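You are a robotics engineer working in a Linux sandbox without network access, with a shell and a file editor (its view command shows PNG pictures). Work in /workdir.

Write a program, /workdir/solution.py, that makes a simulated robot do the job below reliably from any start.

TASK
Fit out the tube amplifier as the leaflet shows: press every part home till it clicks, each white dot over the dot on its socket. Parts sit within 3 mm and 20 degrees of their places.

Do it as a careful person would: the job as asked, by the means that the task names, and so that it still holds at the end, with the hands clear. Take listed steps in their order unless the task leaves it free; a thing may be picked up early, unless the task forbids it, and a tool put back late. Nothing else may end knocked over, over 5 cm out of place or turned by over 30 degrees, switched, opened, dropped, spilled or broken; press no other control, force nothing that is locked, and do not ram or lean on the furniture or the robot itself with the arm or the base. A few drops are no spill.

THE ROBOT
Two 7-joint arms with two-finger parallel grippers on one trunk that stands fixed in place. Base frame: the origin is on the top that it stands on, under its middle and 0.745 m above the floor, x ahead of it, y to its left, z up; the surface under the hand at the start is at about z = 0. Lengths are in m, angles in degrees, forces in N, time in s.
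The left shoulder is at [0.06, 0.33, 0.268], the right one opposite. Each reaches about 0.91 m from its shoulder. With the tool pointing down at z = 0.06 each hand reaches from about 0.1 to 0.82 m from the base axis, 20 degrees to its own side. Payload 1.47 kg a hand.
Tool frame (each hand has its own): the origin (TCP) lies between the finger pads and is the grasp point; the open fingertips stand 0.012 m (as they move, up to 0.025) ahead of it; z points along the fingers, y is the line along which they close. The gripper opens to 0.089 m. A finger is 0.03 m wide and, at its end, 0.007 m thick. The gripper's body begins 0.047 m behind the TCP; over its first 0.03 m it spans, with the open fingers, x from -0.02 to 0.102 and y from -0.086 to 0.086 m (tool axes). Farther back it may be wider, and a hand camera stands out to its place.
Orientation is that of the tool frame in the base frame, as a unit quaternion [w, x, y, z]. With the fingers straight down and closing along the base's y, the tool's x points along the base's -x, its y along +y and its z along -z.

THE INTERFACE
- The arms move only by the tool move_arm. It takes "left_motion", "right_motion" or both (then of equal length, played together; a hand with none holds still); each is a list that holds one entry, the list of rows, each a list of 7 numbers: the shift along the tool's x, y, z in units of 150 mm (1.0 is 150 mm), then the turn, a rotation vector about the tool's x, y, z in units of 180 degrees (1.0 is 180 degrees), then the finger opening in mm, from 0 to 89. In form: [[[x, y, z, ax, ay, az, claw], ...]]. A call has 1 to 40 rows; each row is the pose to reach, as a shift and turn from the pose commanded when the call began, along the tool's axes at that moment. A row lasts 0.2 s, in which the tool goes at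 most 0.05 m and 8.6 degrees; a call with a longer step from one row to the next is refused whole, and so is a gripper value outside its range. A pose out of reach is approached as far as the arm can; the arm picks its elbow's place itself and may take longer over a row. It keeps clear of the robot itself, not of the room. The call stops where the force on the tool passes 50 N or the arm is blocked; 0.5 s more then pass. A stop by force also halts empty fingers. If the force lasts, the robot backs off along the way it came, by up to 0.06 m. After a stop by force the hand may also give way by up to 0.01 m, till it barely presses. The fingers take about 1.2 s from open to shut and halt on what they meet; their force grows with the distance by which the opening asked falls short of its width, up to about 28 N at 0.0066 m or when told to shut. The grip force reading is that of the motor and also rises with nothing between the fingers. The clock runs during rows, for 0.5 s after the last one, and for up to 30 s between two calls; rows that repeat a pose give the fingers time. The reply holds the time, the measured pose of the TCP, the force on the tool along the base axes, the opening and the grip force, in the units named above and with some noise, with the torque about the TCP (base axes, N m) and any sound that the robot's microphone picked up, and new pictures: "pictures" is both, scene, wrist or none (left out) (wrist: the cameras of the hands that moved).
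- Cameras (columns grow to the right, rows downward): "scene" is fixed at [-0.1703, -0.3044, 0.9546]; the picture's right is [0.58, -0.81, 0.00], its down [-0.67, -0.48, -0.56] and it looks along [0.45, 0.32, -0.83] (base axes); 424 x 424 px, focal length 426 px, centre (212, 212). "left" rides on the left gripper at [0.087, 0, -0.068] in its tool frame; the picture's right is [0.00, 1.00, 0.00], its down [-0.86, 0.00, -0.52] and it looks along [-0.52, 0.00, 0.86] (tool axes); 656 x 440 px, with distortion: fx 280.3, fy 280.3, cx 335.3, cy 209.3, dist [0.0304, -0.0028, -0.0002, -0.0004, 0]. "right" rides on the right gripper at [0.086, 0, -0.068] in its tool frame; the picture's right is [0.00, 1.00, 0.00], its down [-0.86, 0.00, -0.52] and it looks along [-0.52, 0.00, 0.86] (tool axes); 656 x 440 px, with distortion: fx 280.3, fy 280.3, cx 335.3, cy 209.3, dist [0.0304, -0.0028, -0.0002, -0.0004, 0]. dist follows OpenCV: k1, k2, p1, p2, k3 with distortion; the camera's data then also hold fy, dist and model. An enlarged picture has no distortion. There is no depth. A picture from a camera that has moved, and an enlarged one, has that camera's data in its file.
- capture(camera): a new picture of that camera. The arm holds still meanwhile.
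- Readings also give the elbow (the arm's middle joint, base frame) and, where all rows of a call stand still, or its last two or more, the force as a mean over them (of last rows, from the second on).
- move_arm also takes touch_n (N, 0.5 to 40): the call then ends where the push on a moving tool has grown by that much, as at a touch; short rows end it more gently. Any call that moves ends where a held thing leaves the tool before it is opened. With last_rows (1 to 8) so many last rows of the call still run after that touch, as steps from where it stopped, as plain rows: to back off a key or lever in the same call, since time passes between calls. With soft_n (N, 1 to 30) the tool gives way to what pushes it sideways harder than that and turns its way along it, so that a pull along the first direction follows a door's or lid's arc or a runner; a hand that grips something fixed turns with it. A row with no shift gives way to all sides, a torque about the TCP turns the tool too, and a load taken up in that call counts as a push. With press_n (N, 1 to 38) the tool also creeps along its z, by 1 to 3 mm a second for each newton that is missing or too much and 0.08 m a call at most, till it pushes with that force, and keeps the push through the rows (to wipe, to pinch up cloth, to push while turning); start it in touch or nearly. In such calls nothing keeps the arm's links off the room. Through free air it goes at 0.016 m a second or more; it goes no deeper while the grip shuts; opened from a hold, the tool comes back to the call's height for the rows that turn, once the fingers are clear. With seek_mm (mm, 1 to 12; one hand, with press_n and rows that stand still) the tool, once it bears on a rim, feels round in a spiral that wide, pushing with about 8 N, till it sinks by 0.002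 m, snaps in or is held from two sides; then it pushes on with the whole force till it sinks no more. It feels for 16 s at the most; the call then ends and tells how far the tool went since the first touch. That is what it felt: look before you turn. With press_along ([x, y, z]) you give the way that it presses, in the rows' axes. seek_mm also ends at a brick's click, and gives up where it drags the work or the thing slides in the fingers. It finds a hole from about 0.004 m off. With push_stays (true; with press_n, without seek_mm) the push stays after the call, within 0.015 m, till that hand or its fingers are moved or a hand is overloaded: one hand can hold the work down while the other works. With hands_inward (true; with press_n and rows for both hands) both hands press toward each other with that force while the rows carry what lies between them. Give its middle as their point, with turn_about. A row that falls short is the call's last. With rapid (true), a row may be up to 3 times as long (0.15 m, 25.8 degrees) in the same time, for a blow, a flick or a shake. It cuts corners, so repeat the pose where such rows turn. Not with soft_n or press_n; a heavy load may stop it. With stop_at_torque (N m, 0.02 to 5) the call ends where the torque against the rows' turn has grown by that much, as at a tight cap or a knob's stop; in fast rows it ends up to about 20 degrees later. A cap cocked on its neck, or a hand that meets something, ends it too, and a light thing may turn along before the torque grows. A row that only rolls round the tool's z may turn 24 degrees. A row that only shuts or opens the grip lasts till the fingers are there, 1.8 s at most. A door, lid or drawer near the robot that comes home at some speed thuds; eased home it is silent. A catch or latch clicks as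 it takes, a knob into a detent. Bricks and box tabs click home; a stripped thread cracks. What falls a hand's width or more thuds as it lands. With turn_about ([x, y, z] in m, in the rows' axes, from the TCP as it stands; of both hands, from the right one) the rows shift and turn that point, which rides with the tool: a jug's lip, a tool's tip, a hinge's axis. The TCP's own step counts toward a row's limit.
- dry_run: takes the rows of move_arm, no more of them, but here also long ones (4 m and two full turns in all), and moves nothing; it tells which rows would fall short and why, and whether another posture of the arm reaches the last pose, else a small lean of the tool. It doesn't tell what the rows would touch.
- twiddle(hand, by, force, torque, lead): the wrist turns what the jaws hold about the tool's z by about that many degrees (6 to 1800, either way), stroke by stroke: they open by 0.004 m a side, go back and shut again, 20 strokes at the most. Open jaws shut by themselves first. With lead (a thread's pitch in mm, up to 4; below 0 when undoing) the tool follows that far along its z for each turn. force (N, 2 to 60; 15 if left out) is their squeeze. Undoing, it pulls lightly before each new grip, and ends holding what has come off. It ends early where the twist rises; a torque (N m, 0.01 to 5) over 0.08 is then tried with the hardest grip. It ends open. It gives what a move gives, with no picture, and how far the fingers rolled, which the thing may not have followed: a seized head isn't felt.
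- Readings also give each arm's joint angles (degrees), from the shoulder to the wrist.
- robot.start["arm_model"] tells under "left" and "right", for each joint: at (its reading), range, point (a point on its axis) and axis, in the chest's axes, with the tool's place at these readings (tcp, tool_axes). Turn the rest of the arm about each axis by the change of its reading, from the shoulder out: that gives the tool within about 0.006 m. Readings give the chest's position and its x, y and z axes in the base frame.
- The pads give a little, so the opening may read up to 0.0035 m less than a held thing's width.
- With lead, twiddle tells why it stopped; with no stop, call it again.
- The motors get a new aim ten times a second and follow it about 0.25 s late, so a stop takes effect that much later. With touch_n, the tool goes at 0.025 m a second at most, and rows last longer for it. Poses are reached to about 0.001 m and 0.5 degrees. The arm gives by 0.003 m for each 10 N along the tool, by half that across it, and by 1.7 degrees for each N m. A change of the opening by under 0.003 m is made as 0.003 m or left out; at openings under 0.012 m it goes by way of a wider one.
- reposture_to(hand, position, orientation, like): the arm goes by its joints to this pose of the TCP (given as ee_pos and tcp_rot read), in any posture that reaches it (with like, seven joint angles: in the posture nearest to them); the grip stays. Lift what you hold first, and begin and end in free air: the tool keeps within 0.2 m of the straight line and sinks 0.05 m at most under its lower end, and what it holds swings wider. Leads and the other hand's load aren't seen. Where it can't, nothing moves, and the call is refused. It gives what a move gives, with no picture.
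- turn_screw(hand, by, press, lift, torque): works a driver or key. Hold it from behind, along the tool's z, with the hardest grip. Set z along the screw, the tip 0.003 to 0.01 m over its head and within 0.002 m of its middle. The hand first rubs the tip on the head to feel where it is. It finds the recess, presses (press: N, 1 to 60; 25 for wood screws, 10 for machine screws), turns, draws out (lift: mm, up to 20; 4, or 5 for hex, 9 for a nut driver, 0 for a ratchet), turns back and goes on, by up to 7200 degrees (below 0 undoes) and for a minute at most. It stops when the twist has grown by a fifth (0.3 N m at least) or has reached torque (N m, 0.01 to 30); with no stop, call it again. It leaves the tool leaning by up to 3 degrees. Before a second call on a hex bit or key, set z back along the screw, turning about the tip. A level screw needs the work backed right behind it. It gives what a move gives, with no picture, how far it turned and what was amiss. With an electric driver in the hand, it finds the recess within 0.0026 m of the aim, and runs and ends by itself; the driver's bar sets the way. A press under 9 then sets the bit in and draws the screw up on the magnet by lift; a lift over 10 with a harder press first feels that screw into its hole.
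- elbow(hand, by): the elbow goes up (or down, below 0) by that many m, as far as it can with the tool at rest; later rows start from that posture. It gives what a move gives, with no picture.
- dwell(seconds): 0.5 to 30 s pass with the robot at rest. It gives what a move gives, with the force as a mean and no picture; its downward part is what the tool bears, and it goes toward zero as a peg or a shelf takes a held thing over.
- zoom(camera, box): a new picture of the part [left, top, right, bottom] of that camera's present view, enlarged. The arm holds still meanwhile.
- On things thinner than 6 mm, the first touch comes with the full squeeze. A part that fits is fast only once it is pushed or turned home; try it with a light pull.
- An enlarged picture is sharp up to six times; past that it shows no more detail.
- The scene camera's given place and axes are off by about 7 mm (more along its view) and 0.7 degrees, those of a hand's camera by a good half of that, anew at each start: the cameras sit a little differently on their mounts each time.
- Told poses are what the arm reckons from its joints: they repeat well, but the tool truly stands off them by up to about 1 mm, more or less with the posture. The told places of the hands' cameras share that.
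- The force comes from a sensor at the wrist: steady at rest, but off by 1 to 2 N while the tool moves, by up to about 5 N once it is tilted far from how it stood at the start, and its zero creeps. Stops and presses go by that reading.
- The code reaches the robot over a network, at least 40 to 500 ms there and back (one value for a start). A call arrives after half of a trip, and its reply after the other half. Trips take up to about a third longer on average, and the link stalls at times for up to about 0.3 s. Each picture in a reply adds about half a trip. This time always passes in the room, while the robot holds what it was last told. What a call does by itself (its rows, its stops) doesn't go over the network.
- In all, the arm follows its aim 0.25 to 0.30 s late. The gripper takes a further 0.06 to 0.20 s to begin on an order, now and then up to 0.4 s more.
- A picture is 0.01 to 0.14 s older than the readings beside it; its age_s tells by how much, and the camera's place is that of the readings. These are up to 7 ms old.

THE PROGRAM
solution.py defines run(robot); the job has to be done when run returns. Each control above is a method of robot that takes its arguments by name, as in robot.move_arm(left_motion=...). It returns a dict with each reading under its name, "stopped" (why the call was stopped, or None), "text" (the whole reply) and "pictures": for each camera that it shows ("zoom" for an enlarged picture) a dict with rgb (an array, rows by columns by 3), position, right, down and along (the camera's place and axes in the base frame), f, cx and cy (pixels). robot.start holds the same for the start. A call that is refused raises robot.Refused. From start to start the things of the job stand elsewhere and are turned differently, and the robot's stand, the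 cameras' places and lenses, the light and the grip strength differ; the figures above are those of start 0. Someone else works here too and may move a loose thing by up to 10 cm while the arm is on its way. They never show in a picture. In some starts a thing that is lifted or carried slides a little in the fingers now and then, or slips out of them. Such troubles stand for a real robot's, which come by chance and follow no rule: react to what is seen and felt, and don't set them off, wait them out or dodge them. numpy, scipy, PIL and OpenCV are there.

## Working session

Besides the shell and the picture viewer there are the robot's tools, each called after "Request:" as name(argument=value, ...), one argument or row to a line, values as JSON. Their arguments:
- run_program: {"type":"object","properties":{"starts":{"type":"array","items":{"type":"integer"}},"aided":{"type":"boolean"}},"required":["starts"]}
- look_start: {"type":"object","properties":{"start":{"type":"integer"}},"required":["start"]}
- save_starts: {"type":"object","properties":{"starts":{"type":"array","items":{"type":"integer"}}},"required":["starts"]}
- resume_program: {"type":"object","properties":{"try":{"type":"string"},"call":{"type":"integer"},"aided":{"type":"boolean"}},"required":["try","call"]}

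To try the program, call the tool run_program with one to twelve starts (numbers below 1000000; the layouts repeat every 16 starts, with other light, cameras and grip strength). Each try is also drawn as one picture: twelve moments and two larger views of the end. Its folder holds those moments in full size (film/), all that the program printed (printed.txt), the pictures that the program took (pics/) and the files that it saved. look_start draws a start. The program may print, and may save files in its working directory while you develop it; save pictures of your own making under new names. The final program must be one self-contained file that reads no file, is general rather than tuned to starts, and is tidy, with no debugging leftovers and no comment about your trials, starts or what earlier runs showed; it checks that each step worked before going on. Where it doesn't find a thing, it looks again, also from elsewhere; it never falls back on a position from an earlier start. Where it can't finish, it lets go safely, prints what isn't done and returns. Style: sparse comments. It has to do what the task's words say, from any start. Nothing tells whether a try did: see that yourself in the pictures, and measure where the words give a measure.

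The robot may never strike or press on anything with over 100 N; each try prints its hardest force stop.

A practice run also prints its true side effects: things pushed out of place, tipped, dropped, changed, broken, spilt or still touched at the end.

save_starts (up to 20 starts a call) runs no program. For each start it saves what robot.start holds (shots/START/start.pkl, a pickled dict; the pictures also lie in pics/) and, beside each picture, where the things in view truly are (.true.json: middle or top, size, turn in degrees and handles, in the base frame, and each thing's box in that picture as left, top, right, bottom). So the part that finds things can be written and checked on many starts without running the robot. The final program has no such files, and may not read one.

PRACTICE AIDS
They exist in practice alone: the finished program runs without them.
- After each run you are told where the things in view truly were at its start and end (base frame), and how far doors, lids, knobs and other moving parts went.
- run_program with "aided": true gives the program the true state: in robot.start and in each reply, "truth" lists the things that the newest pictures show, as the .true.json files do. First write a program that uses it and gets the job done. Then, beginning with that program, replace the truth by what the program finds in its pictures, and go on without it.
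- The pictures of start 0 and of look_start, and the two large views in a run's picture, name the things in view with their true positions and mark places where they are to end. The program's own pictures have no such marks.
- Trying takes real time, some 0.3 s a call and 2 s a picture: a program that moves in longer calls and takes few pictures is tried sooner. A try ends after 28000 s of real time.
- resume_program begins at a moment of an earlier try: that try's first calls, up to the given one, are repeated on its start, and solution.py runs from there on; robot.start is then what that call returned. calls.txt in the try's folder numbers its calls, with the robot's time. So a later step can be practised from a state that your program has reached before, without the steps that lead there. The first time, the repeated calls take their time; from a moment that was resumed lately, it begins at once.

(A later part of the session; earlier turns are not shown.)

```bash
cd /workdir && cat src/c_shapes.py src/d_sight.py
```

```text
# ---------------------------------------------------------------- shapes

ROOM, BOARD, RACK, DECK, COIL, SHEET, SOCKET, FINGER = range(8)


def lathe(profile, sides=32):
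    around = np.linspace(0, 2 * np.pi, sides, endpoint=False)
    return np.array([[r * np.cos(a), r * np.sin(a), s] for s, r in profile for a in around])


class Turned:
    """A round body made of convex pieces, each a list of (height over the foot, radius) in mm."""

    def __init__(self, label, *pieces, at=(0, 0)):
        self.label, self.at = label, np.array([*at, 0.0])
        pieces = [np.array(piece, float) / 1000 for piece in pieces]
        self.meshes = [lathe(piece) + self.at for piece in pieces]
        self.profile = np.vstack(pieces)
        self.length, self.radius = self.profile.max(0)
        self.corners = self.at + list(itertools.product(*[(-self.radius, self.radius)] * 2, self.profile[[0, -1], 0]))

    def radius_at(self, s):
        return np.interp(s, *self.profile.T)

    def distance(self, points):
        s, r = points[..., 2], np.hypot(points[..., 0] - self.at[0], points[..., 1] - self.at[1])
        radial, axial = r - self.radius_at(s), np.maximum(self.profile[0, 0] - s, s - self.length)
        return np.hypot(np.maximum(radial, 0), np.maximum(axial, 0)) + np.minimum(np.maximum(radial, axial), 0)


class Box:
    def __init__(self, label, middle, half, R=np.eye(3)):
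        self.label, self.pose, self.half = label, Pose(np.array(middle, float), R), np.array(half, float)
        self.corners = self.pose.apply(np.array(list(itertools.product((-1, 1), repeat=3))) * self.half)
        self.meshes = [self.corners]

    def distance(self, points):
        d = np.abs(self.pose.local(points)) - self.half
        return np.linalg.norm(np.maximum(d, 0), axis=-1) + np.minimum(d.max(-1), 0)


class Hull:
    def __init__(self, corners):
        self.label, self.corners = ROOM, np.array(corners, float)
        self.planes = np.unique(ConvexHull(self.corners).equations.round(6), axis=0)

    def distance(self, points):
        return (points @ self.planes[:, :3].T + self.planes[:, 3]).max(-1)


class Kind(Turned):
    """A sort of part. Gripped from above, the fingertips come down to `reach`; from the side, to one of `waists`.
    Its foot starts down from the height `hover`, reaches its socket at `rim` and ends at `home`."""

    def __init__(self, label, name, *pieces, reach, hover=0.08, rim=0.0545, home=0.046, waists=(), dot=None):
        super().__init__(label, *pieces)
        self.name, self.reach, self.waists, self.dot = name, reach, waists, dot
        self.hover, self.rim, self.home = hover, rim, home


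RECTIFIER = Kind(8, "rectifier tube", [(0, 9.3), (10, 9.3)], [(10, 15.5), (28, 15.5)],
                 [(28, 14), (60, 19), (65, 19.4), (70, 19), (89, 12.3)], [(89, 12.3), (100, 10.5), (106, 3.5)],
                 reach=0.057, waists=(0.024, 0.016, 0.034), dot=0.020)
POWER = Kind(9, "power tube", [(0, 9.3), (10, 9.3)], [(10, 15.5), (30, 15.5)],
             [(30, 14.2), (83, 14.2), (89, 11.7), (93, 7.2), (95, 2)],
             reach=0.060, waists=(0.024, 0.016, 0.032, 0.048), dot=0.020)
CAPACITOR = Kind(10, "capacitor", [(0, 9.3), (10, 9.3)], [(10, 15.5), (22, 16), (69.5, 16), (71, 14.5)],
                 reach=0.050, waists=(0.028, 0.020, 0.012, 0.036), dot=0.016)
SMALL = Kind(11, "small tube", [(0, 6.7), (8.5, 6.7)], [(8.5, 9.3), (10, 10.4), (45.5, 10.4), (53, 5.5), (57, 1)],
             reach=0.031, home=0.0485, waists=(0.012, 0.007, 0.017))
SHIELD = Kind(12, "shield", [(0, 14), (62, 14), (64, 12)], reach=0.040, hover=0.125, home=0.0455,
              waists=(0.020, 0.012, 0.004, 0.028))
KNOB = Kind(13, "knob", [(0, 12.3), (14, 12.3), (17, 10.5)], reach=0.003, rim=0.0585, home=0.0485)
JEWEL = Kind(14, "pilot jewel", [(0, 9.5), (10, 9.5), (15, 7.3), (18, 4)], reach=0.003, rim=0.057, home=0.0485)
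KINDS = [RECTIFIER, POWER, CAPACITOR, SMALL, SHIELD, KNOB, JEWEL]

OCTAL = [(x, 0.008) for x in (0, 0.056, -0.056, 0.108, -0.108)] + [(0.110, -0.044), (-0.110, -0.044)]
NOVAL = [(x, -0.040) for x in (0, 0.055, -0.055)]
SHAFTS = [(x, -0.082) for x in (0, 0.055, -0.055)]
LAMP = [(0.110, -0.085)]

CHASSIS = ([Box(DECK, [0, 0, 0.021], [0.135, 0.105, 0.021])]
           + [Turned(SOCKET, [(42, 17), (54, 17)], at=at) for at in OCTAL]
           + [Turned(SOCKET, [(42, 11.3), (54, 11.3)], at=at) for at in NOVAL]
           + [Turned(SOCKET, [(42, 6.4), (45, 6.4)], [(45, 3), (58, 3)], at=at) for at in SHAFTS]
           + [Turned(SOCKET, [(42, 9), (45, 9)], [(45, 5), (54, 5)], at=at) for at in LAMP]
           + [Box(COIL, [x, 0.072, 0.042 + high - 0.004 * bell], [wide - 0.007 * bell, 0.017 + 0.01 * bell, high - 0.004 * bell])
              for x, wide, high in ((-0.091, 0.031, 0.029), (0, 0.038, 0.038), (0.091, 0.031, 0.029)) for bell in (0, 1)])
PLANK = Box(BOARD, [0, 0, 0.005], [0.135, 0.14, 0.005])
TUBE_BOARD = [PLANK, Box(RACK, [0, 0.085, 0.016], [0.124, 0.023, 0.006]), Box(RACK, [0, 0, 0.016], [0.11, 0.023, 0.006])]
SMALL_BOARD = [PLANK, Box(RACK, [0, 0.085, 0.016], [0.105, 0.018, 0.006])]
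PEDESTAL = [Turned(ROOM, [(0, 66), (60, 66), (120, 76), (600, 76)])]
MAST = [Turned(ROOM, [(0, 45), (30, 45)]), Box(ROOM, [-0.054, 0, 0.08], [0.066, 0.03, 0.08]),
        Box(ROOM, [-0.058, 0, 0.35], [0.033, 0.025, 0.35])]
LEAN = turn(X, -28)
LEAFLET = [Box(SHEET, np.array([0, -0.0965, 0]) + LEAN @ [0, 0.001, 0.15], [0.21, 0.001, 0.15], LEAN)]
LEAFLET.append(Hull([*LEAFLET[0].corners, [-0.21, 0.0965, 0], [0.21, 0.0965, 0]]))
LEAFLET_FOOT = [Box(SHEET, [0, -0.0765, 0], [0.215, 0.02, 0.002])]


def fingertip(opening):
    """How far the fingertips stand ahead of the TCP; they swing on links."""
    return np.sqrt(0.055 ** 2 - (opening / 2 - 0.009) ** 2) - 0.030


def gripper(opening):
    """Eight-cornered pieces in the tool frame: three for each finger, then body, wrist, plug and camera."""
    def link(half, *corners):
        return np.array([[x, y, z] for x in (-half, half) for y, z in corners])

    def block(*faces):
        return np.array([[x, y, z] for z, back, front, half in faces for x in (back, front) for y in (-half, half)])

    h, t = opening / 2, fingertip(opening)
    finger = [link(0.015, (h, t), (h + 0.007, t), (h, t - 0.036), (h + 0.011, t - 0.036)),
              link(0.014, (h + 0.001, t - 0.036), (h + 0.012, t - 0.036), (h + 0.004, t - 0.052), (h + 0.034, t - 0.056)),
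              link(0.012, (h + 0.004, t - 0.052), (h + 0.038, t - 0.056), (0.014, -0.076), (h / 2 + 0.046, -0.098))]
    return finger + [piece * [1, -1, 1] for piece in finger] + [
        block((-0.047, -0.022, 0.022, 0.036), (-0.1, -0.037, 0.037, 0.052)),
        block((-0.1, -0.037, 0.037, 0.052), (-0.27, -0.048, 0.048, 0.048)),
        block((-0.08, -0.056, -0.03, 0.014), (-0.12, -0.056, -0.03, 0.014)),
        block((-0.056, 0.06, 0.102, 0.023), (-0.105, 0.06, 0.102, 0.023))]


def along(foot, axis):
    axis = unit(axis)
    return Pose(np.asarray(foot, float), frame(axis, X if abs(axis[0]) < 0.8 else Y))


def outline(meshes, pose, view, spacing=3.0):
    """Points on the silhouette of a union of convex meshes, in its own frame, with outward picture normals."""
    hulls = []
    for mesh in meshes:
        pixels = view.project(pose.apply(mesh))
        order = cv2.convexHull(pixels.astype(np.float32), clockwise=False, returnPoints=False).ravel()
        hulls.append((mesh[order], pixels[order]))
    points, normals = [], []
    for i, (corners, pixels) in enumerate(hulls):
        edges = np.roll(pixels, -1, 0) - pixels
        lengths = np.linalg.norm(edges, axis=1) + 1e-9
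        ends = np.cumsum(lengths)
        marks = np.arange(spacing / 2, ends[-1], max(spacing, ends[-1] / 150))
        k = np.searchsorted(ends, marks)
        t = 1 - (ends[k] - marks) / lengths[k]
        at = pixels[k] + t[:, None] * edges[k]
        free = view.inside(at, 2)
        for j, (_, other) in enumerate(hulls):
            if j != i:
                side = np.roll(other, -1, 0) - other
                side = side / (np.linalg.norm(side, axis=1, keepdims=True) + 1e-9)
                d = at[:, None] - other
                free &= (d[..., 0] * side[:, 1] - d[..., 1] * side[:, 0]).max(1) > 1.0
        points.append((corners[k] + t[:, None] * (np.roll(corners, -1, 0) - corners)[k])[free])
        normals.append((edges[k, ::-1] * [1, -1] / lengths[k, None])[free])
    return np.vstack(points), np.vstack(normals)


def sample(image, pixels):
    flat = pixels.reshape(-1, 2).astype(np.float32)
    pad = -len(flat) % 256
    grid = np.vstack([flat, np.zeros((pad + 256, 2), np.float32)]).reshape(-1, 256, 2)
    values = cv2.remap(image, grid, None, cv2.INTER_LINEAR, borderMode=cv2.BORDER_REPLICATE)
    return values.reshape((-1,) + image.shape[2:])[:len(flat)].reshape(pixels.shape[:-1] + image.shape[2:])


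# ---------------------------------------------------------------- sight

class Net:
    """A small U-Net. For every second pixel it gives the odds of each label, the way to the middle of the part
    that shows there, and how far up that part it is (-1 at the foot, 1 at the top)."""

    def __init__(self):
        data, self.layers = lzma.decompress(base64.b85decode("".join(WEIGHTS.split()))), []
        while data:
            taps, fed, made = data[:3]
            numbers = np.frombuffer(data, np.float32, 1 + made, 3)
            weights = np.frombuffer(data, np.int8, taps * fed * made, 3 + numbers.nbytes)
            self.layers.append((weights.reshape(taps, fed, made).astype(np.float32) * numbers[0], numbers[1:]))
            data = data[3 + numbers.nbytes + weights.nbytes:]

    @staticmethod
    def convolve(x, layer):
        (weights, bias), (high, wide, deep) = layer, x.shape
        if len(weights) == 1:
            return (x.reshape(-1, deep) @ weights[0] + bias).reshape(high, wide, -1)
        flat = np.pad(x, ((1, 2), (1, 1), (0, 0))).reshape(-1, deep)
        y = np.tile(bias, (high * (wide + 2), 1))
        for first in range(0, len(y), 512):
            block = y[first:first + 512]
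            for tap, w in enumerate(weights):
                at = first + tap // 3 * (wide + 2) + tap % 3
                block += flat[at:at + len(block)] @ w
        return y.reshape(high, wide + 2, -1)[:, :wide]

    def __call__(self, rgb):
        high, wide = rgb.shape[:2]
        x = np.pad(np.sqrt(rgb.astype(np.float32)) / 4 - np.float32(2.6),
                   ((0, -high % 32), (0, -wide % 32), (0, 0)), "reflect")
        layers, skips = iter(self.layers), []
        for depth in (1, 1, 2, 1, 1):
            h, w = x.shape[0] // 2, x.shape[1] // 2
            x = x.reshape(h, 2, w, 2, -1).transpose(0, 2, 1, 3, 4).reshape(h, w, -1)
            x = np.maximum(self.convolve(x, next(layers)), 0)
            for _ in range(depth):
                x = np.maximum(x + self.convolve(x, next(layers)), 0)
            skips.append(x)
        for skip in skips[-2::-1]:
            x = np.maximum(skip + self.convolve(x, next(layers)).repeat(2, 0).repeat(2, 1), 0)
            x = np.maximum(x + self.convolve(x, next(layers)), 0)
        out = self.convolve(x, next(layers))[:high // 2, :wide // 2]
        odds = np.exp(np.maximum(out[..., :-3] - out[..., :-3].max(-1, keepdims=True), -30))
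        return odds / odds.sum(-1, keepdims=True), 16 * out[..., -3:-1], np.clip(out[..., -1], -1, 1)


@dataclass(eq=False)
class Spot:
    """A part as it shows in one picture."""
    view: View
    odds: np.ndarray
    middle: np.ndarray
    worth: float


@functools.lru_cache(None)
def network():
    return Net()


def study(view):
    """Label the picture and gather the pixels that point to the same middle into spots."""
    odds, ways, heights = network()(view.rgb)
    view.odds, view.spots = np.round(255 * np.dstack([odds, heights / 2 + 0.5])).astype(np.uint8), []
    rows, columns = np.nonzero(odds[..., FINGER + 1:].sum(-1) > 0.6)
    pixels = 2 * np.c_[columns, rows] + 0.5
    middles = np.clip(pixels + ways[rows, columns], 0, view.size - 1)
    cells, votes = tuple((middles[:, ::-1] // 2).astype(int).T), np.zeros(odds.shape[:2], np.float32)
    np.add.at(votes, cells, 1)
    groups = cv2.connectedComponents(np.uint8(cv2.GaussianBlur(votes, (0, 0), 1.5) > 0.9))[1][cells]
    for group in np.unique(groups[groups > 0]):
        mine = groups == group
        worth = min(1.0, mine.sum() / 50) * (1 if view.inside(pixels[mine], 3).all() else 0.4)
        view.spots.append(Spot(view, odds[rows[mine], columns[mine], FINGER + 1:].mean(0), middles[mine].mean(0), worth))
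    return view


def odds_at(view, pixels):
    return sample(view.odds, (pixels - 0.5) / 2) / np.float32(255)


@dataclass(eq=False)
class Thing:
    """Shapes at a pose. Fixtures only slide and turn on the table; a part may lie any way."""
    shapes: list
    pose: Pose
    keyed: bool = False  # its x is known to point at its dot
    matched: int = 0
    seen: int = 0

    @property
    def kind(self):
        return self.shapes[0] if isinstance(self.shapes[0], Kind) else None

    @property
    def middle(self):
        return self.pose.apply(Z * self.kind.length / 2) if self.kind else self.pose.p

    @property
    def ends(self):
        return self.pose.apply([[0, 0, 0], [0, 0, self.kind.length]])

    @property
    def support(self):
        return self.matched / (self.seen + 1)

    @property
    def tilt(self):
        return angle(self.pose.axis, Z)

    def distance(self, points):
        return np.min([shape.distance(self.pose.local(points)) for shape in self.shapes], 0)

    def freedom(self):
        """The shifts and turns about its middle that a fit may make, each scaled by how far it may be off."""
        if not self.kind:
            return np.eye(6)[:, [0, 1, 5]] * [0.005, 0.005, 0.03]
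        return block_diag(0.005 * np.eye(3), 0.25 * self.pose.R[:, :2])

    def plumb(self):
        """A part that seems about upright is so, for it could not rest otherwise."""
        if self.tilt < (10 if self.kind.waists else 20):
            self.nudge(np.r_[0, 0, 0, swing(self.pose.axis, Z)])

    def nudge(self, twist):
        R, middle = rodrigues(twist[3:]), self.middle
        self.pose = Pose(middle + twist[:3] + R @ (self.pose.p - middle), R @ self.pose.R)


def meeting(origins, directions):
    """The point nearest to all the given rays."""
    across = np.array([np.eye(3) - np.outer(unit(d), unit(d)) for d in directions])
    return np.linalg.solve(across.sum(0) + 1e-9 * np.eye(3), np.einsum("nij,nj->i", across, origins))


def find_parts(views):
    """Parts that show in at least two of the pictures."""
    spots = [spot for view in views for spot in view.spots]
    if not spots:
        return []
    eyes = np.array([spot.view.pose.p for spot in spots])
    rays = np.array([unit(spot.view.rays(spot.middle)) for spot in spots])
    odds = np.array([spot.odds for spot in spots])
    owner = np.array([views.index(spot.view) for spot in spots])
    worth = np.array([spot.worth for spot in spots])
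    alike, guesses = odds @ odds.T > 0.15, []
    for i, j in zip(*np.nonzero(np.triu(alike) & (owner[:, None] != owner) & (rays @ rays.T < 0.99))):
        point = meeting(eyes[[i, j]], rays[[i, j]])
        miss = np.linalg.norm(np.cross(point - eyes, rays), axis=1)
        if max(miss[i], miss[j]) < 0.01 and -0.005 < point[2] < 0.125:
            guesses.append(worth * (alike[i] & alike[j]) * np.clip(1 - (miss / 0.016) ** 2, 0, None))
    parts, guesses = [], np.array(guesses).reshape(-1, len(spots))
    while len(guesses) and guesses.sum(1).max() > 0.8:
        votes = guesses[guesses.sum(1).argmax()].copy()
        guesses[:, votes > 0] = 0
        group = [max(np.nonzero(owner == k)[0], key=votes.__getitem__) for k in set(owner[votes > 0])]
        if len(group) > 1:
            parts.append(part_from([spots[i] for i in group], votes[group]))
    return parts


def likeness(kind, middles, axes, views):
    """How well a part at each of these places would explain the pictures; 1 for a perfect side view."""
    heights = np.linspace(0.05, 0.95, 10) * kind.length
    radii, total = kind.radius_at(heights), 0.0
    for view in views:
        toward = view.pose.p - middles
        facing = np.sum(toward * axes, 1, keepdims=True) / np.linalg.norm(toward, axis=-1, keepdims=True)
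        aside = np.cross(axes, toward + 1e-6)
        aside /= np.linalg.norm(aside, axis=1, keepdims=True)
        front = np.cross(aside, axes)
        flank = [(s, r * (np.sqrt(1 - k * k) * front + k * aside)) for s, r in zip(heights, radii) for k in (-0.7, 0, 0.7)]
        end = np.where(facing > 0, kind.length, 0), np.where(facing > 0, radii[-1], radii[0])
        face = [(end[0], 0.6 * end[1] * way) for way in (front, -front, aside, -aside)]
        up = np.array([s / kind.length + 0 * facing for s, _ in flank + face])
        pixels = view.project(middles + (up - 0.5) * kind.length * axes + np.array([out for _, out in flank + face]))
        area = np.array([np.sqrt(np.abs(1 - facing[:, 0] ** 2)) / 30] * 30
                        + [np.abs(facing[:, 0]) * kind.radius * 0.4 / kind.length] * 4)
        odds = odds_at(view, pixels)
        match = odds[..., FINGER + 1:-1].sum(-1) * 0.3 + odds[..., kind.label] * 0.7
        score = match * (1 - np.abs(odds[..., -1] - up[..., 0])) - odds[..., :DECK].sum(-1)
        total = total + np.sum(score * area * view.inside(pixels), 0)
    return total / len(views)


def part_from(spots, weights):
    """The kind and lie of part that best explains the spots."""
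    views = [spots[i].view for i in np.argsort(-weights)[:5]]
    middle = meeting([spot.view.pose.p for spot in spots], [spot.view.rays(spot.middle) for spot in spots])
    kind = KINDS[int(np.argmax(weights @ [spot.odds for spot in spots]))]
    rise = np.linspace(-1, 1, 500)
    axes = np.array([np.sqrt(1 - z * z) * level(137.508 * i) + z * Z for i, z in enumerate(rise)])
    axis = axes[likeness(kind, middle + 0 * axes, axes, views).argmax()]
    middles = middle + np.outer(np.linspace(-0.3, 0.3, 13) * kind.length, axis)
    middle = middles[likeness(kind, middles, axis + 0 * middles, views).argmax()]
    return Thing([kind], along(middle - axis * kind.length / 2, axis))


def sense(part, views):
    """How much better the part explains the pictures than it would the other way round."""
    this, other = likeness(part.kind, np.array([part.middle] * 2), np.outer([1, -1], part.pose.axis), views)
    return (this - other) * len(views)


def edges(thing, view, reach):
    """Outline points, their picture normals, how far off the labels change there, and how many points find no edge."""
    found, missed = [], 0
    steps = np.arange(-reach, reach + 0.5)
    for shape in thing.shapes:
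        corners = view.pose.local(thing.pose.apply(shape.corners))
        if shape.label in (ROOM, COIL) or corners[:, 2].min() < 0.02:
            continue
        pixels = view.centre + view.f * corners[:, :2] / corners[:, 2:]
        if np.any(pixels.max(0) < 0) or np.any(pixels.min(0) > view.size):
            continue
        points, normals = outline(shape.meshes, thing.pose, view)
        points = thing.pose.apply(points)
        odds = odds_at(view, view.project(points)[:, None] + steps[:, None] * normals[:, None])
        own, ground = odds[..., shape.label], odds[..., :min(shape.label, FINGER)].sum(-1)
        lead, plain = own - ground, own + ground > 0.6
        crossing = (lead[:, :-1] > 0) & (lead[:, 1:] <= 0) & plain[:, :-1] & plain[:, 1:]
        offs = np.where(crossing, steps[:-1] + lead[:, :-1] / np.maximum(-np.diff(lead), 1e-6), np.inf)
        off = offs[np.arange(len(offs)), np.abs(offs).argmin(1)]
        missed += np.sum(plain.all(1) & (np.abs(off) > 2.5))
        found.append(np.c_[points, normals, off][np.isfinite(off)])
    found = np.vstack(found + [np.zeros((0, 6))])
    return found[:, :3], found[:, 3:5], found[:, 5], missed


def fit(things, views, reaches=(8, 5, 3, 3), slack=None):
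    """Move the things till their outlines lie on the labels' edges.

    With slack (shift, turn) each hand's camera may also move on its mount; those moves are returned."""
    hands = sorted({view.hand for view in views}) if slack else []
    trims, loose = {hand: Pose() for hand in hands}, np.repeat(slack or (0, 0), 3)
    starts = np.cumsum([0] + [thing.freedom().shape[1] for thing in things] + [6] * len(hands))
    moved = np.zeros(starts[-1])
    for reach in reaches:
        H, g = np.eye(len(moved)), -moved
        for k, thing in enumerate(things):
            thing.matched = thing.seen = 0
            for view in views:
                points, normals, off, missed = edges(thing, view, reach)
                thing.matched += np.sum(np.abs(off) <= 2.5)
                thing.seen += np.sum(np.abs(off) <= 2.5) + missed
                c = view.pose.local(points)
                slope = view.f / c[:, 2:] * np.c_[normals, -np.sum(normals * c[:, :2], 1) / c[:, 2]]
                pull = slope @ view.pose.R.T
                J = np.c_[pull, np.cross(points - thing.middle, pull)] @ thing.freedom()
                at = np.arange(starts[k], starts[k + 1])
                if slack:
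                    J = np.c_[J, -np.c_[slope, np.cross(c, slope)] * loose]
                    at = np.r_[at, starts[len(things) + hands.index(view.hand)] + np.arange(6)]
                weight = (0.5 if thing.kind else 0.2) / (1 + (off / (0.4 * reach)) ** 2)
                H[np.ix_(at, at)] += J.T @ (weight[:, None] * J)
                g[at] += J.T @ (weight * off)
        step = np.linalg.solve(H, g)
        moved += step
        steps = np.split(step, starts[1:-1])
        for thing, mine in zip(things, steps):
            thing.nudge(thing.freedom() @ mine)
        for hand, mine in zip(hands, steps[len(things):]):
            change = Pose(mine[:3] * loose[:3], rodrigues(mine[3:] * loose[3:]))
            trims[hand] = trims[hand] @ change
            for view in views:
                view.pose = view.pose @ change if view.hand == hand else view.pose
    return trims


def locate(shapes, views, yaws, taken=()):
    """The pose at which a plan of the shapes best matches the labels, laid out on the table."""
    cell = 0.005
    grid = np.stack(np.meshgrid(np.arange(0, 0.8, cell), np.arange(-0.75, 0.85, cell), [0.0]), -1)[:, :, 0]
    free = np.ones(grid.shape[:2], bool)
    for thing in taken:
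        free &= thing.shapes[0].distance(thing.pose.local(grid + Z * 0.005)) > 0
    labels = sorted({shape.label for shape in shapes} - {ROOM})
    maps = []
    for label in labels:
        height = np.median([shape.corners[:, 2].max() for shape in shapes if shape.label == label])
        total, count = np.zeros((2,) + grid.shape[:2], np.float32)
        for view in views:
            pixels = view.project(grid + Z * height)
            seen = view.inside(pixels) & free
            odds = odds_at(view, pixels[seen])
            total[seen] += odds[:, label]
            count[seen] += odds[:, :FINGER].sum(1)
        maps.append(total / (count + 0.3))
    best = -np.inf, None
    for yaw in yaws:
        R, plan = turn(Z, yaw), np.zeros((97, 97), np.uint8)
        for shape in shapes:
            hull = cv2.convexHull((((np.vstack(shape.meshes) @ R.T)[:, :2] / cell + 48) * 16).astype(np.int32))
            cv2.fillConvexPoly(plan, hull, shape.label, shift=4)
        around = cv2.dilate(plan, np.ones((9, 9), np.uint8)) > 0
        score = sum(cv2.filter2D(odds, -1, np.float32((plan == label) - 0.5 * (around & (plan != label))),
                                 borderType=cv2.BORDER_CONSTANT) for label, odds in zip(labels, maps))
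        _, most, _, (column, row) = cv2.minMaxLoc(score)
        if most > best[0]:
            best = most, Pose(grid[row, column], R)
    return best[1]


def best_of(things, views):
    fit(things, views, (14, 8, 5))
    return max(things, key=lambda thing: thing.matched * thing.support ** 2)


def refind(held, views):
    """The part as it now sits in the fingers, between which it may have swung and slid."""
    slides = [np.array([x, 0, z]) for x, z in itertools.product(np.arange(-0.024, 0.025, 0.004), repeat=2)]
    swung = [Pose(R=turn(Y, degrees)) @ held.pose for degrees in range(-60, 61, 6)]
    poses = [pose.shifted(slide) for pose in swung for slide in slides]
    feet, axes = np.array([(pose.p, pose.axis) for pose in poses]).swapaxes(0, 1)
    best = likeness(held.kind, feet + axes * held.kind.length / 2, axes, views).argmax()
    return best_of([replace(held), replace(held, pose=poses[best])], views)


def find_fixtures(views):
    """The chassis, the two boards and the leaflet."""
    found = [Thing(CHASSIS, locate(CHASSIS, views, range(0, 360, 5)))]
    for _ in range(2):
        plank = locate([PLANK], views, range(0, 90, 5), found)
        found.append(best_of([Thing(board, plank.rolled(90 * quarter))
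                              for board in (TUBE_BOARD, SMALL_BOARD) for quarter in range(4)], views))
    foot = locate(LEAFLET_FOOT, views, range(-130, -49, 4))
    found.append(best_of([Thing(LEAFLET, foot @ Pose(X * shift)) for shift in np.arange(-0.2, 0.21, 0.025)], views))
    return found


def find_dot(part, views):
    """The turn about the part's axis at which its white dot lies, and how clearly it shows.

    Glare keeps its place in the picture while the part rolls, so the dot has to show in every picture that faces it."""
    kind, bearings = part.kind, np.arange(0, 360, 3)
    outward = np.array([level(bearing) for bearing in bearings])
    heights = kind.dot + np.arange(-0.008, 0.0081, 0.001)
    surface = part.pose.apply(np.array([kind.radius_at(kind.dot) * outward + Z * s for s in heights]))
    marks = []
    for view in views:
        toward = view.pose.p - surface[8]
        facing = np.sum(outward @ part.pose.R.T * toward, 1) / np.linalg.norm(toward, axis=1)
        white = sample(view.rgb, view.project(surface)).min(-1).astype(np.float32)
        white = cv2.blur(np.hstack([white] * 3), (7, 3))[:, len(bearings):-len(bearings)]
        around = np.maximum(np.roll(white, 8, 1), np.roll(white, -8, 1))
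        marks.append(np.where(facing > 0.35, (white - around)[5:12].max(0), np.nan))
    score = np.nan_to_num(np.fmin.reduce(marks))
    weights = np.clip(score - 0.5 * score.max(), 0, None) * (np.abs(wrap(bearings - bearings[score.argmax()])) < 20)
    rival = score[np.abs(wrap(bearings - bearings[score.argmax()])) > 25].max()
    return heading(weights @ outward), score.max() - max(rival, 0)


def settle(part, views):
    """Turn the part end for end if that suits the pictures better, and fit it finely."""
    if sense(part, views) < 0:
        part.pose = along(part.ends[1], -part.pose.axis)
    fit([part], views, (5, 3, 3))
```

```bash
cd /workdir && cat src/e_grips.py src/f_bench.py
```

```text
# ---------------------------------------------------------------- grips

CROWN, WAIST, SHIFT = "crown", "waist", "shift"


@functools.lru_cache(None)
def skin(millimetres):
    """Points all over the gripper at that opening, closest on the fingertips."""
    points = []
    for piece in gripper(min(millimetres / 1000, OPEN)):
        corners, spacing = piece.reshape(2, 2, 2, 3), 0.005 if piece[:, 2].max() > 0 else 0.011
        counts = [2 + int(np.linalg.norm(np.diff(corners, axis=k), axis=-1).max() / spacing) for k in range(3)]
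        grid = np.einsum("ia,jb,kc,abcd->ijkd", *[np.linspace([1, 0], [0, 1], n) for n in counts], corners)
        outer = np.ones(counts, bool)
        outer[1:-1, 1:-1, 1:-1] = False
        points.append(grid[outer])
    return np.vstack(points)


def body(opening, held=None):
    """Points on the gripper and on what it holds, in the tool frame."""
    points = skin(round(1000 * opening))
    if held is None:
        return points
    heights = np.linspace(0, held.kind.length, 12)
    return np.vstack([points, held.pose.apply(lathe(zip(heights, held.kind.radius_at(heights)), 12))])


def gripper_at(tool, opening):
    return Thing([Hull(piece) for piece in gripper(opening)], tool)


class Clutter:
    """Things to keep clear of, with the table under them."""

    def __init__(self, things, table=0.0):
        self.table = table
        self.shapes = [(thing.pose, shape) for thing in things for shape in thing.shapes]
        corners = [pose.apply(shape.corners) for pose, shape in self.shapes]
        self.low, self.high = (np.reshape([end(c, 0) for c in corners], (-1, 3)) for end in (np.min, np.max))

    def distances(self, points, enough):
        least = np.minimum(points[:, 2] - self.table, enough)
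        low, high = self.low - enough, self.high + enough
        for i in np.nonzero(np.all((low < points.max(0)) & (high > points.min(0)), 1))[0]:
            near = np.nonzero(np.all((points > low[i]) & (points < high[i]), 1))[0]
            pose, shape = self.shapes[i]
            least[near] = np.minimum(least[near], shape.distance(pose.local(points[near])))
        return least

    def clearance(self, points, poses, enough=0.01):
        least = enough
        for pose in poses:
            least = min(least, self.distances(pose.apply(points), enough).min())
            if least < 0:
                break
        return least


def tightness(clearance, wanted=0.004):
    return np.inf if clearance < 0.0008 else 4 * max(0.0, 1 - clearance / wanted) ** 2


def cheapest(options, surcharge, limit=np.inf):
    """Of (cost, option) pairs, the one that is cheapest with its surcharge, which is only reckoned where it matters."""
    best, choice = limit, None
    for rank, (cost, option) in enumerate(sorted(options, key=lambda pair: pair[0])):
        if cost >= best or (choice and rank > 1000):
            break
        total = cost + surcharge(option)
        if total < best:
            best, choice = total, option
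    return best, choice


@dataclass
class Grip:
    """A tool pose in the part's frame. CROWN serves to press it home, WAIST to hand it over, SHIFT to lay it elsewhere."""
    cost: float
    use: str
    tool: Pose
    width: float
    opening: float

    def approach(self, part):
        tool = part @ self.tool
        return [tool.advanced(-back) for back in (0.003, 0.01, 0.02, 0.035, 0.06)]


def with_openings(cost, use, tool, width):
    return [Grip(cost + extra, use, tool, width, width + play)
            for play, extra in ((0.016, 0), (0.01, 0.3), (0.006, 1.2)) if width + play <= OPEN]


def crown_grips(kind, yaws):
    for (short, cost), yaw in itertools.product(((0, 0), (0.003, 0.7)), yaws):
        tip = kind.reach + short
        width = 2 * kind.radius_at(np.linspace(tip, tip + 0.036, 19)).max()
        yield from with_openings(cost, CROWN, Pose(Z * (tip + fingertip(width)), pointing_down(yaw)), width)


def ranked(choices):
    return {choice: 0.2 * rank for rank, choice in enumerate(choices)}


def side_grips(kind, use, waists, pitches, rolls):
    """Grips across the part, from its +x side. Pitches lean the hand toward its top, rolls round it; all carry costs."""
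    heights = np.arange(0.0005, kind.length, 0.001)
    radii = kind.radius_at(heights)
    bites = {0.009: 0, 0.006: 0.05, 0.004: 0.25, 0.0028: 0.7, 0.001: 0.9, -0.001: 1.1}
    for waist, pitch, bite in itertools.product(waists, pitches, bites):
        cos, sin = level(pitch)[:2]
        across, deep = cos * (heights - waist), bite + sin * (heights - waist)
        padded = (np.abs(across) < 0.015) & (deep > 0.002)
        width = 2 * radii[padded].max(initial=0)
        hold = np.sum(np.minimum(deep / 0.005, 1)[padded & (radii > width / 2 - 0.0015)])
        if hold < 3:
            continue
        cost = waists[waist] + pitches[pitch] + bites[bite] + 6 / hold + 2 * (width < 1.5 * kind.radius)
        for roll, flip in itertools.product(rolls, (1, -1)):
            R = frame(-cos * level(roll) - sin * Z, flip * (sin * level(roll) - cos * Z))
            tool = Pose(Z * waist, R).advanced(bite - fingertip(width))
            yield from with_openings(cost + rolls[roll] + 0.6 * (use == WAIST and flip < 0), use, tool, width)


def end_grips(kind):
    """Grips from end to end, for a part with no room at its sides."""
    for roll, aside, bite, flip in itertools.product((0, 15, -15, 30, -30), (0, 0.005, -0.005, 0.009, -0.009),
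                                                     (0.008, 0.005), (1, -1)):
        R = frame(-level(roll), flip * level(roll + 90))
        tool = Pose(Z * kind.length / 2 + aside * R[:, 0], R).advanced(bite - fingertip(kind.length))
        yield from with_openings(3 + 0.02 * abs(roll) + 60 * abs(aside) + 0.004 / bite, SHIFT, tool, kind.length)


@functools.lru_cache(None)
def grips_for(kind):
    """All ways to take up a part whose +x side faces up, with the corners of the fingertips and each approach."""
    def leans(cost, *angles):
        return {sign * lean: cost * lean for lean in angles for sign in (1, -1)}

    grips = list(crown_grips(kind, range(0, 360, 15)))
    if not kind.waists:
        pitches = {pitch: 3 + np.clip(30 - pitch, 0, 30) / 10 for pitch in (-45, -25, 0, 12, 22, 30, 40, 60, 75, 90)}
        rolls = leans(0.001, 0, 12, 25, 45, 68, 90, 112, 135, 158, 180)
        grips += side_grips(kind, SHIFT, dict.fromkeys((0.004, 0.008, 0.012), 0), pitches, rolls)
    else:
        grips += side_grips(kind, WAIST, ranked(kind.waists), leans(0.015, 0, 12, 25), leans(0.02, 0, 7, 15, 25, 38))
        waists = {waist: 3 + 15 * abs(waist - kind.length / 2) for waist in np.linspace(-0.006, kind.length + 0.002, 8)}
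        grips += side_grips(kind, SHIFT, waists, leans(0.015, 0, 20, 40), leans(0.02, 0, 10, 22))
        grips += end_grips(kind)
    corners = np.array(list(itertools.product(np.linspace(-0.015, 0.015, 4), (-0.007, -1e-6, 1e-6, 0.007))))
    tips = np.array([g.tool.apply(np.c_[corners + np.sign(corners) * [0, g.opening / 2], [fingertip(g.width)] * 16])
                     for g in grips])
    return grips, tips, np.array([grip.tool.axis for grip in grips])


def grips_beside(kind, use, giver, width):
    """Grips that stay clear of the hand that holds the part; giver is that hand's pose in the part's frame."""
    other = Clutter([gripper_at(giver, width), gripper_at(giver, width + 0.016)], table=-1)
    for quarter in range(4):
        yaw = heading(giver.R[:, 1]) + 90 * quarter
        grips = crown_grips(kind, [yaw]) if use == CROWN else side_grips(kind, WAIST, ranked(kind.waists), {0: 0}, {yaw: 0})
        cost, grip = cheapest([(g.cost, g) for g in grips],
                              lambda g: tightness(other.clearance(body(g.opening), g.approach(Pose())), 0.007))
        if grip:
            yield cost + 0.5 * (quarter % 2), grip


def best_grip(part, others, reach=lambda poses: 0.0):
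    """The grip with the best hold that has room, can be handed on and is in reach. Turns the part's x upward."""
    part.pose = part.pose.rolled(heading(part.pose.R[2]))
    grips, tips, ways = grips_for(part.kind)
    clutter, handovers = Clutter(others), {}
    ways = ways @ part.pose.R.T
    steep = np.nonzero(ways[:, 2] < -0.68)[0]
    tips, ways = part.pose.apply(tips[steep]), ways[steep]
    under, beside = (clutter.distances((tips - back * ways[:, None]).reshape(-1, 3), 0.005).reshape(-1, 16).min(1)
                     for back in (0, 0.003))
    options = [(grips[i].cost + tightness(room) / 2 + 0.7 * (1 + way[2]) + 0.2 * (gap < 0.002), grips[i])
               for i, gap, room, way in zip(steep, under, beside, ways) if gap > 0.0002]

    def surcharge(grip):
        cost = tightness(clutter.clearance(body(grip.opening), grip.approach(part.pose), 0.005)) / 2
        if cost < np.inf and grip.use == WAIST:
            key = tuple(np.round([grip.tool.p[2], *grip.tool.R[2]], 3))
            if key not in handovers:
                handovers[key] = min([c for c, _ in grips_beside(part.kind, CROWN, grip.tool, grip.width)] + [np.inf])
            cost += handovers[key]
        return cost + reach(grip.approach(part.pose)) if cost < np.inf else cost

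    return cheapest(options, surcharge, 12)


# ---------------------------------------------------------------- the bench

@dataclass(eq=False)
class Seat:
    kind: Kind
    at: tuple
    filled: bool = False
    clicked: bool = False
    tries: int = 0


class Bench:
    """What is known of the table and the things on it."""

    def __init__(self, hands):
        self.stand = [Thing(PEDESTAL, Pose(hand.chain.shoulder * [1, 1, 0])) for hand in hands] + [Thing(MAST, Pose())]
        self.fixtures, self.loose = [], []
        order = ((RECTIFIER, OCTAL[:1]), (POWER, OCTAL[1:5]), (CAPACITOR, OCTAL[5:]), (SMALL, NOVAL), (SHIELD, NOVAL),
                 (KNOB, SHAFTS), (JEWEL, LAMP))
        self.seats = [Seat(kind, at) for kind, places in order for at in places]

    @property
    def chassis(self):
        return self.fixtures[0]

    def home(self, seat):
        """The pose of a part that is pressed home; its x, the side of the dot, faces the front."""
        return self.chassis.pose @ Pose(np.array([*seat.at, seat.kind.home]), frame(Z, -Y))

    def fitted(self):
        return [Thing([seat.kind], self.home(seat)) for seat in self.seats if seat.filled]

    def things(self):
        return self.stand + self.fixtures + self.fitted() + self.loose

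    def vacant(self, kind):
        """The empty seats for that kind; a shield's only once its tube is in."""
        waiting = [seat.at for seat in self.seats if kind is SHIELD and seat.kind is SMALL and not seat.filled]
        return [seat for seat in self.seats if seat.kind is kind and not seat.filled and seat.at not in waiting]

    def parts_in(self, views):
        """The loose parts that the pictures bear out."""
        fitted, parts = self.fitted(), []
        found = [part for part in find_parts(views)
                 if not any(other.distance(part.middle) < 0.004 for other in fitted)]
        fit(found, views, (10, 8, 5))
        for part in found:
            settle(part, views)
            part.plumb()
        for part in sorted(found, key=lambda part: -part.matched * part.support):
            if (part.support > 0.5 and part.matched > 25 and self.borne(part)
                    and all(other.distance(part.middle) > 0.003 for other in parts + fitted)):
                parts.append(part)
        return parts

    def borne(self, part):
        """Whether the part rests on something, not in the air or under the table."""
        rim = part.pose.apply(np.vstack(part.kind.meshes))
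        return -0.008 < Clutter(self.stand + self.fixtures + self.fitted()).distances(rim, 0.04).min() < 0.03

    def update(self, views, spot):
        """Take in close pictures of a spot: parts that came, went or moved."""
        fresh = self.parts_in(views)
        for old in list(self.loose):
            twin = next((part for part in fresh if old.distance(part.middle) < 0.003), None)
            near = np.linalg.norm((old.middle - spot)[:2])
            if twin and near > 0.15 and twin.kind is old.kind:
                fresh.remove(twin)
            elif twin or near < 0.01 or likeness(old.kind, old.middle[None], old.pose.axis[None], views)[0] < -0.3:
                self.loose.remove(old)
        self.loose += fresh

    def floors(self):
        """A test for footprints: the height of the table or board under one that is level and bare, else None."""
        clutter = Clutter(self.things(), table=-1)
        corners = np.vstack([thing.pose.apply(thing.shapes[0].corners) for thing in self.fixtures])
        surely_table = ConvexHull(corners[corners[:, 2] < 0.02, :2]).equations

        def floor(points):
            for height in (2 * PLANK.half[2], 0.0):
                above, below = (clutter.distances(points * [1, 1, 0] + Z * (height + d), 0.01) for d in (0.009, -0.002))
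                borne = below.max() < 0 if height else np.max(points[:, :2] @ surely_table[:, :2].T + surely_table[:, 2]) < 0
                if borne and above.min() > 0.008:
                    return height
            return None

        return floor
```

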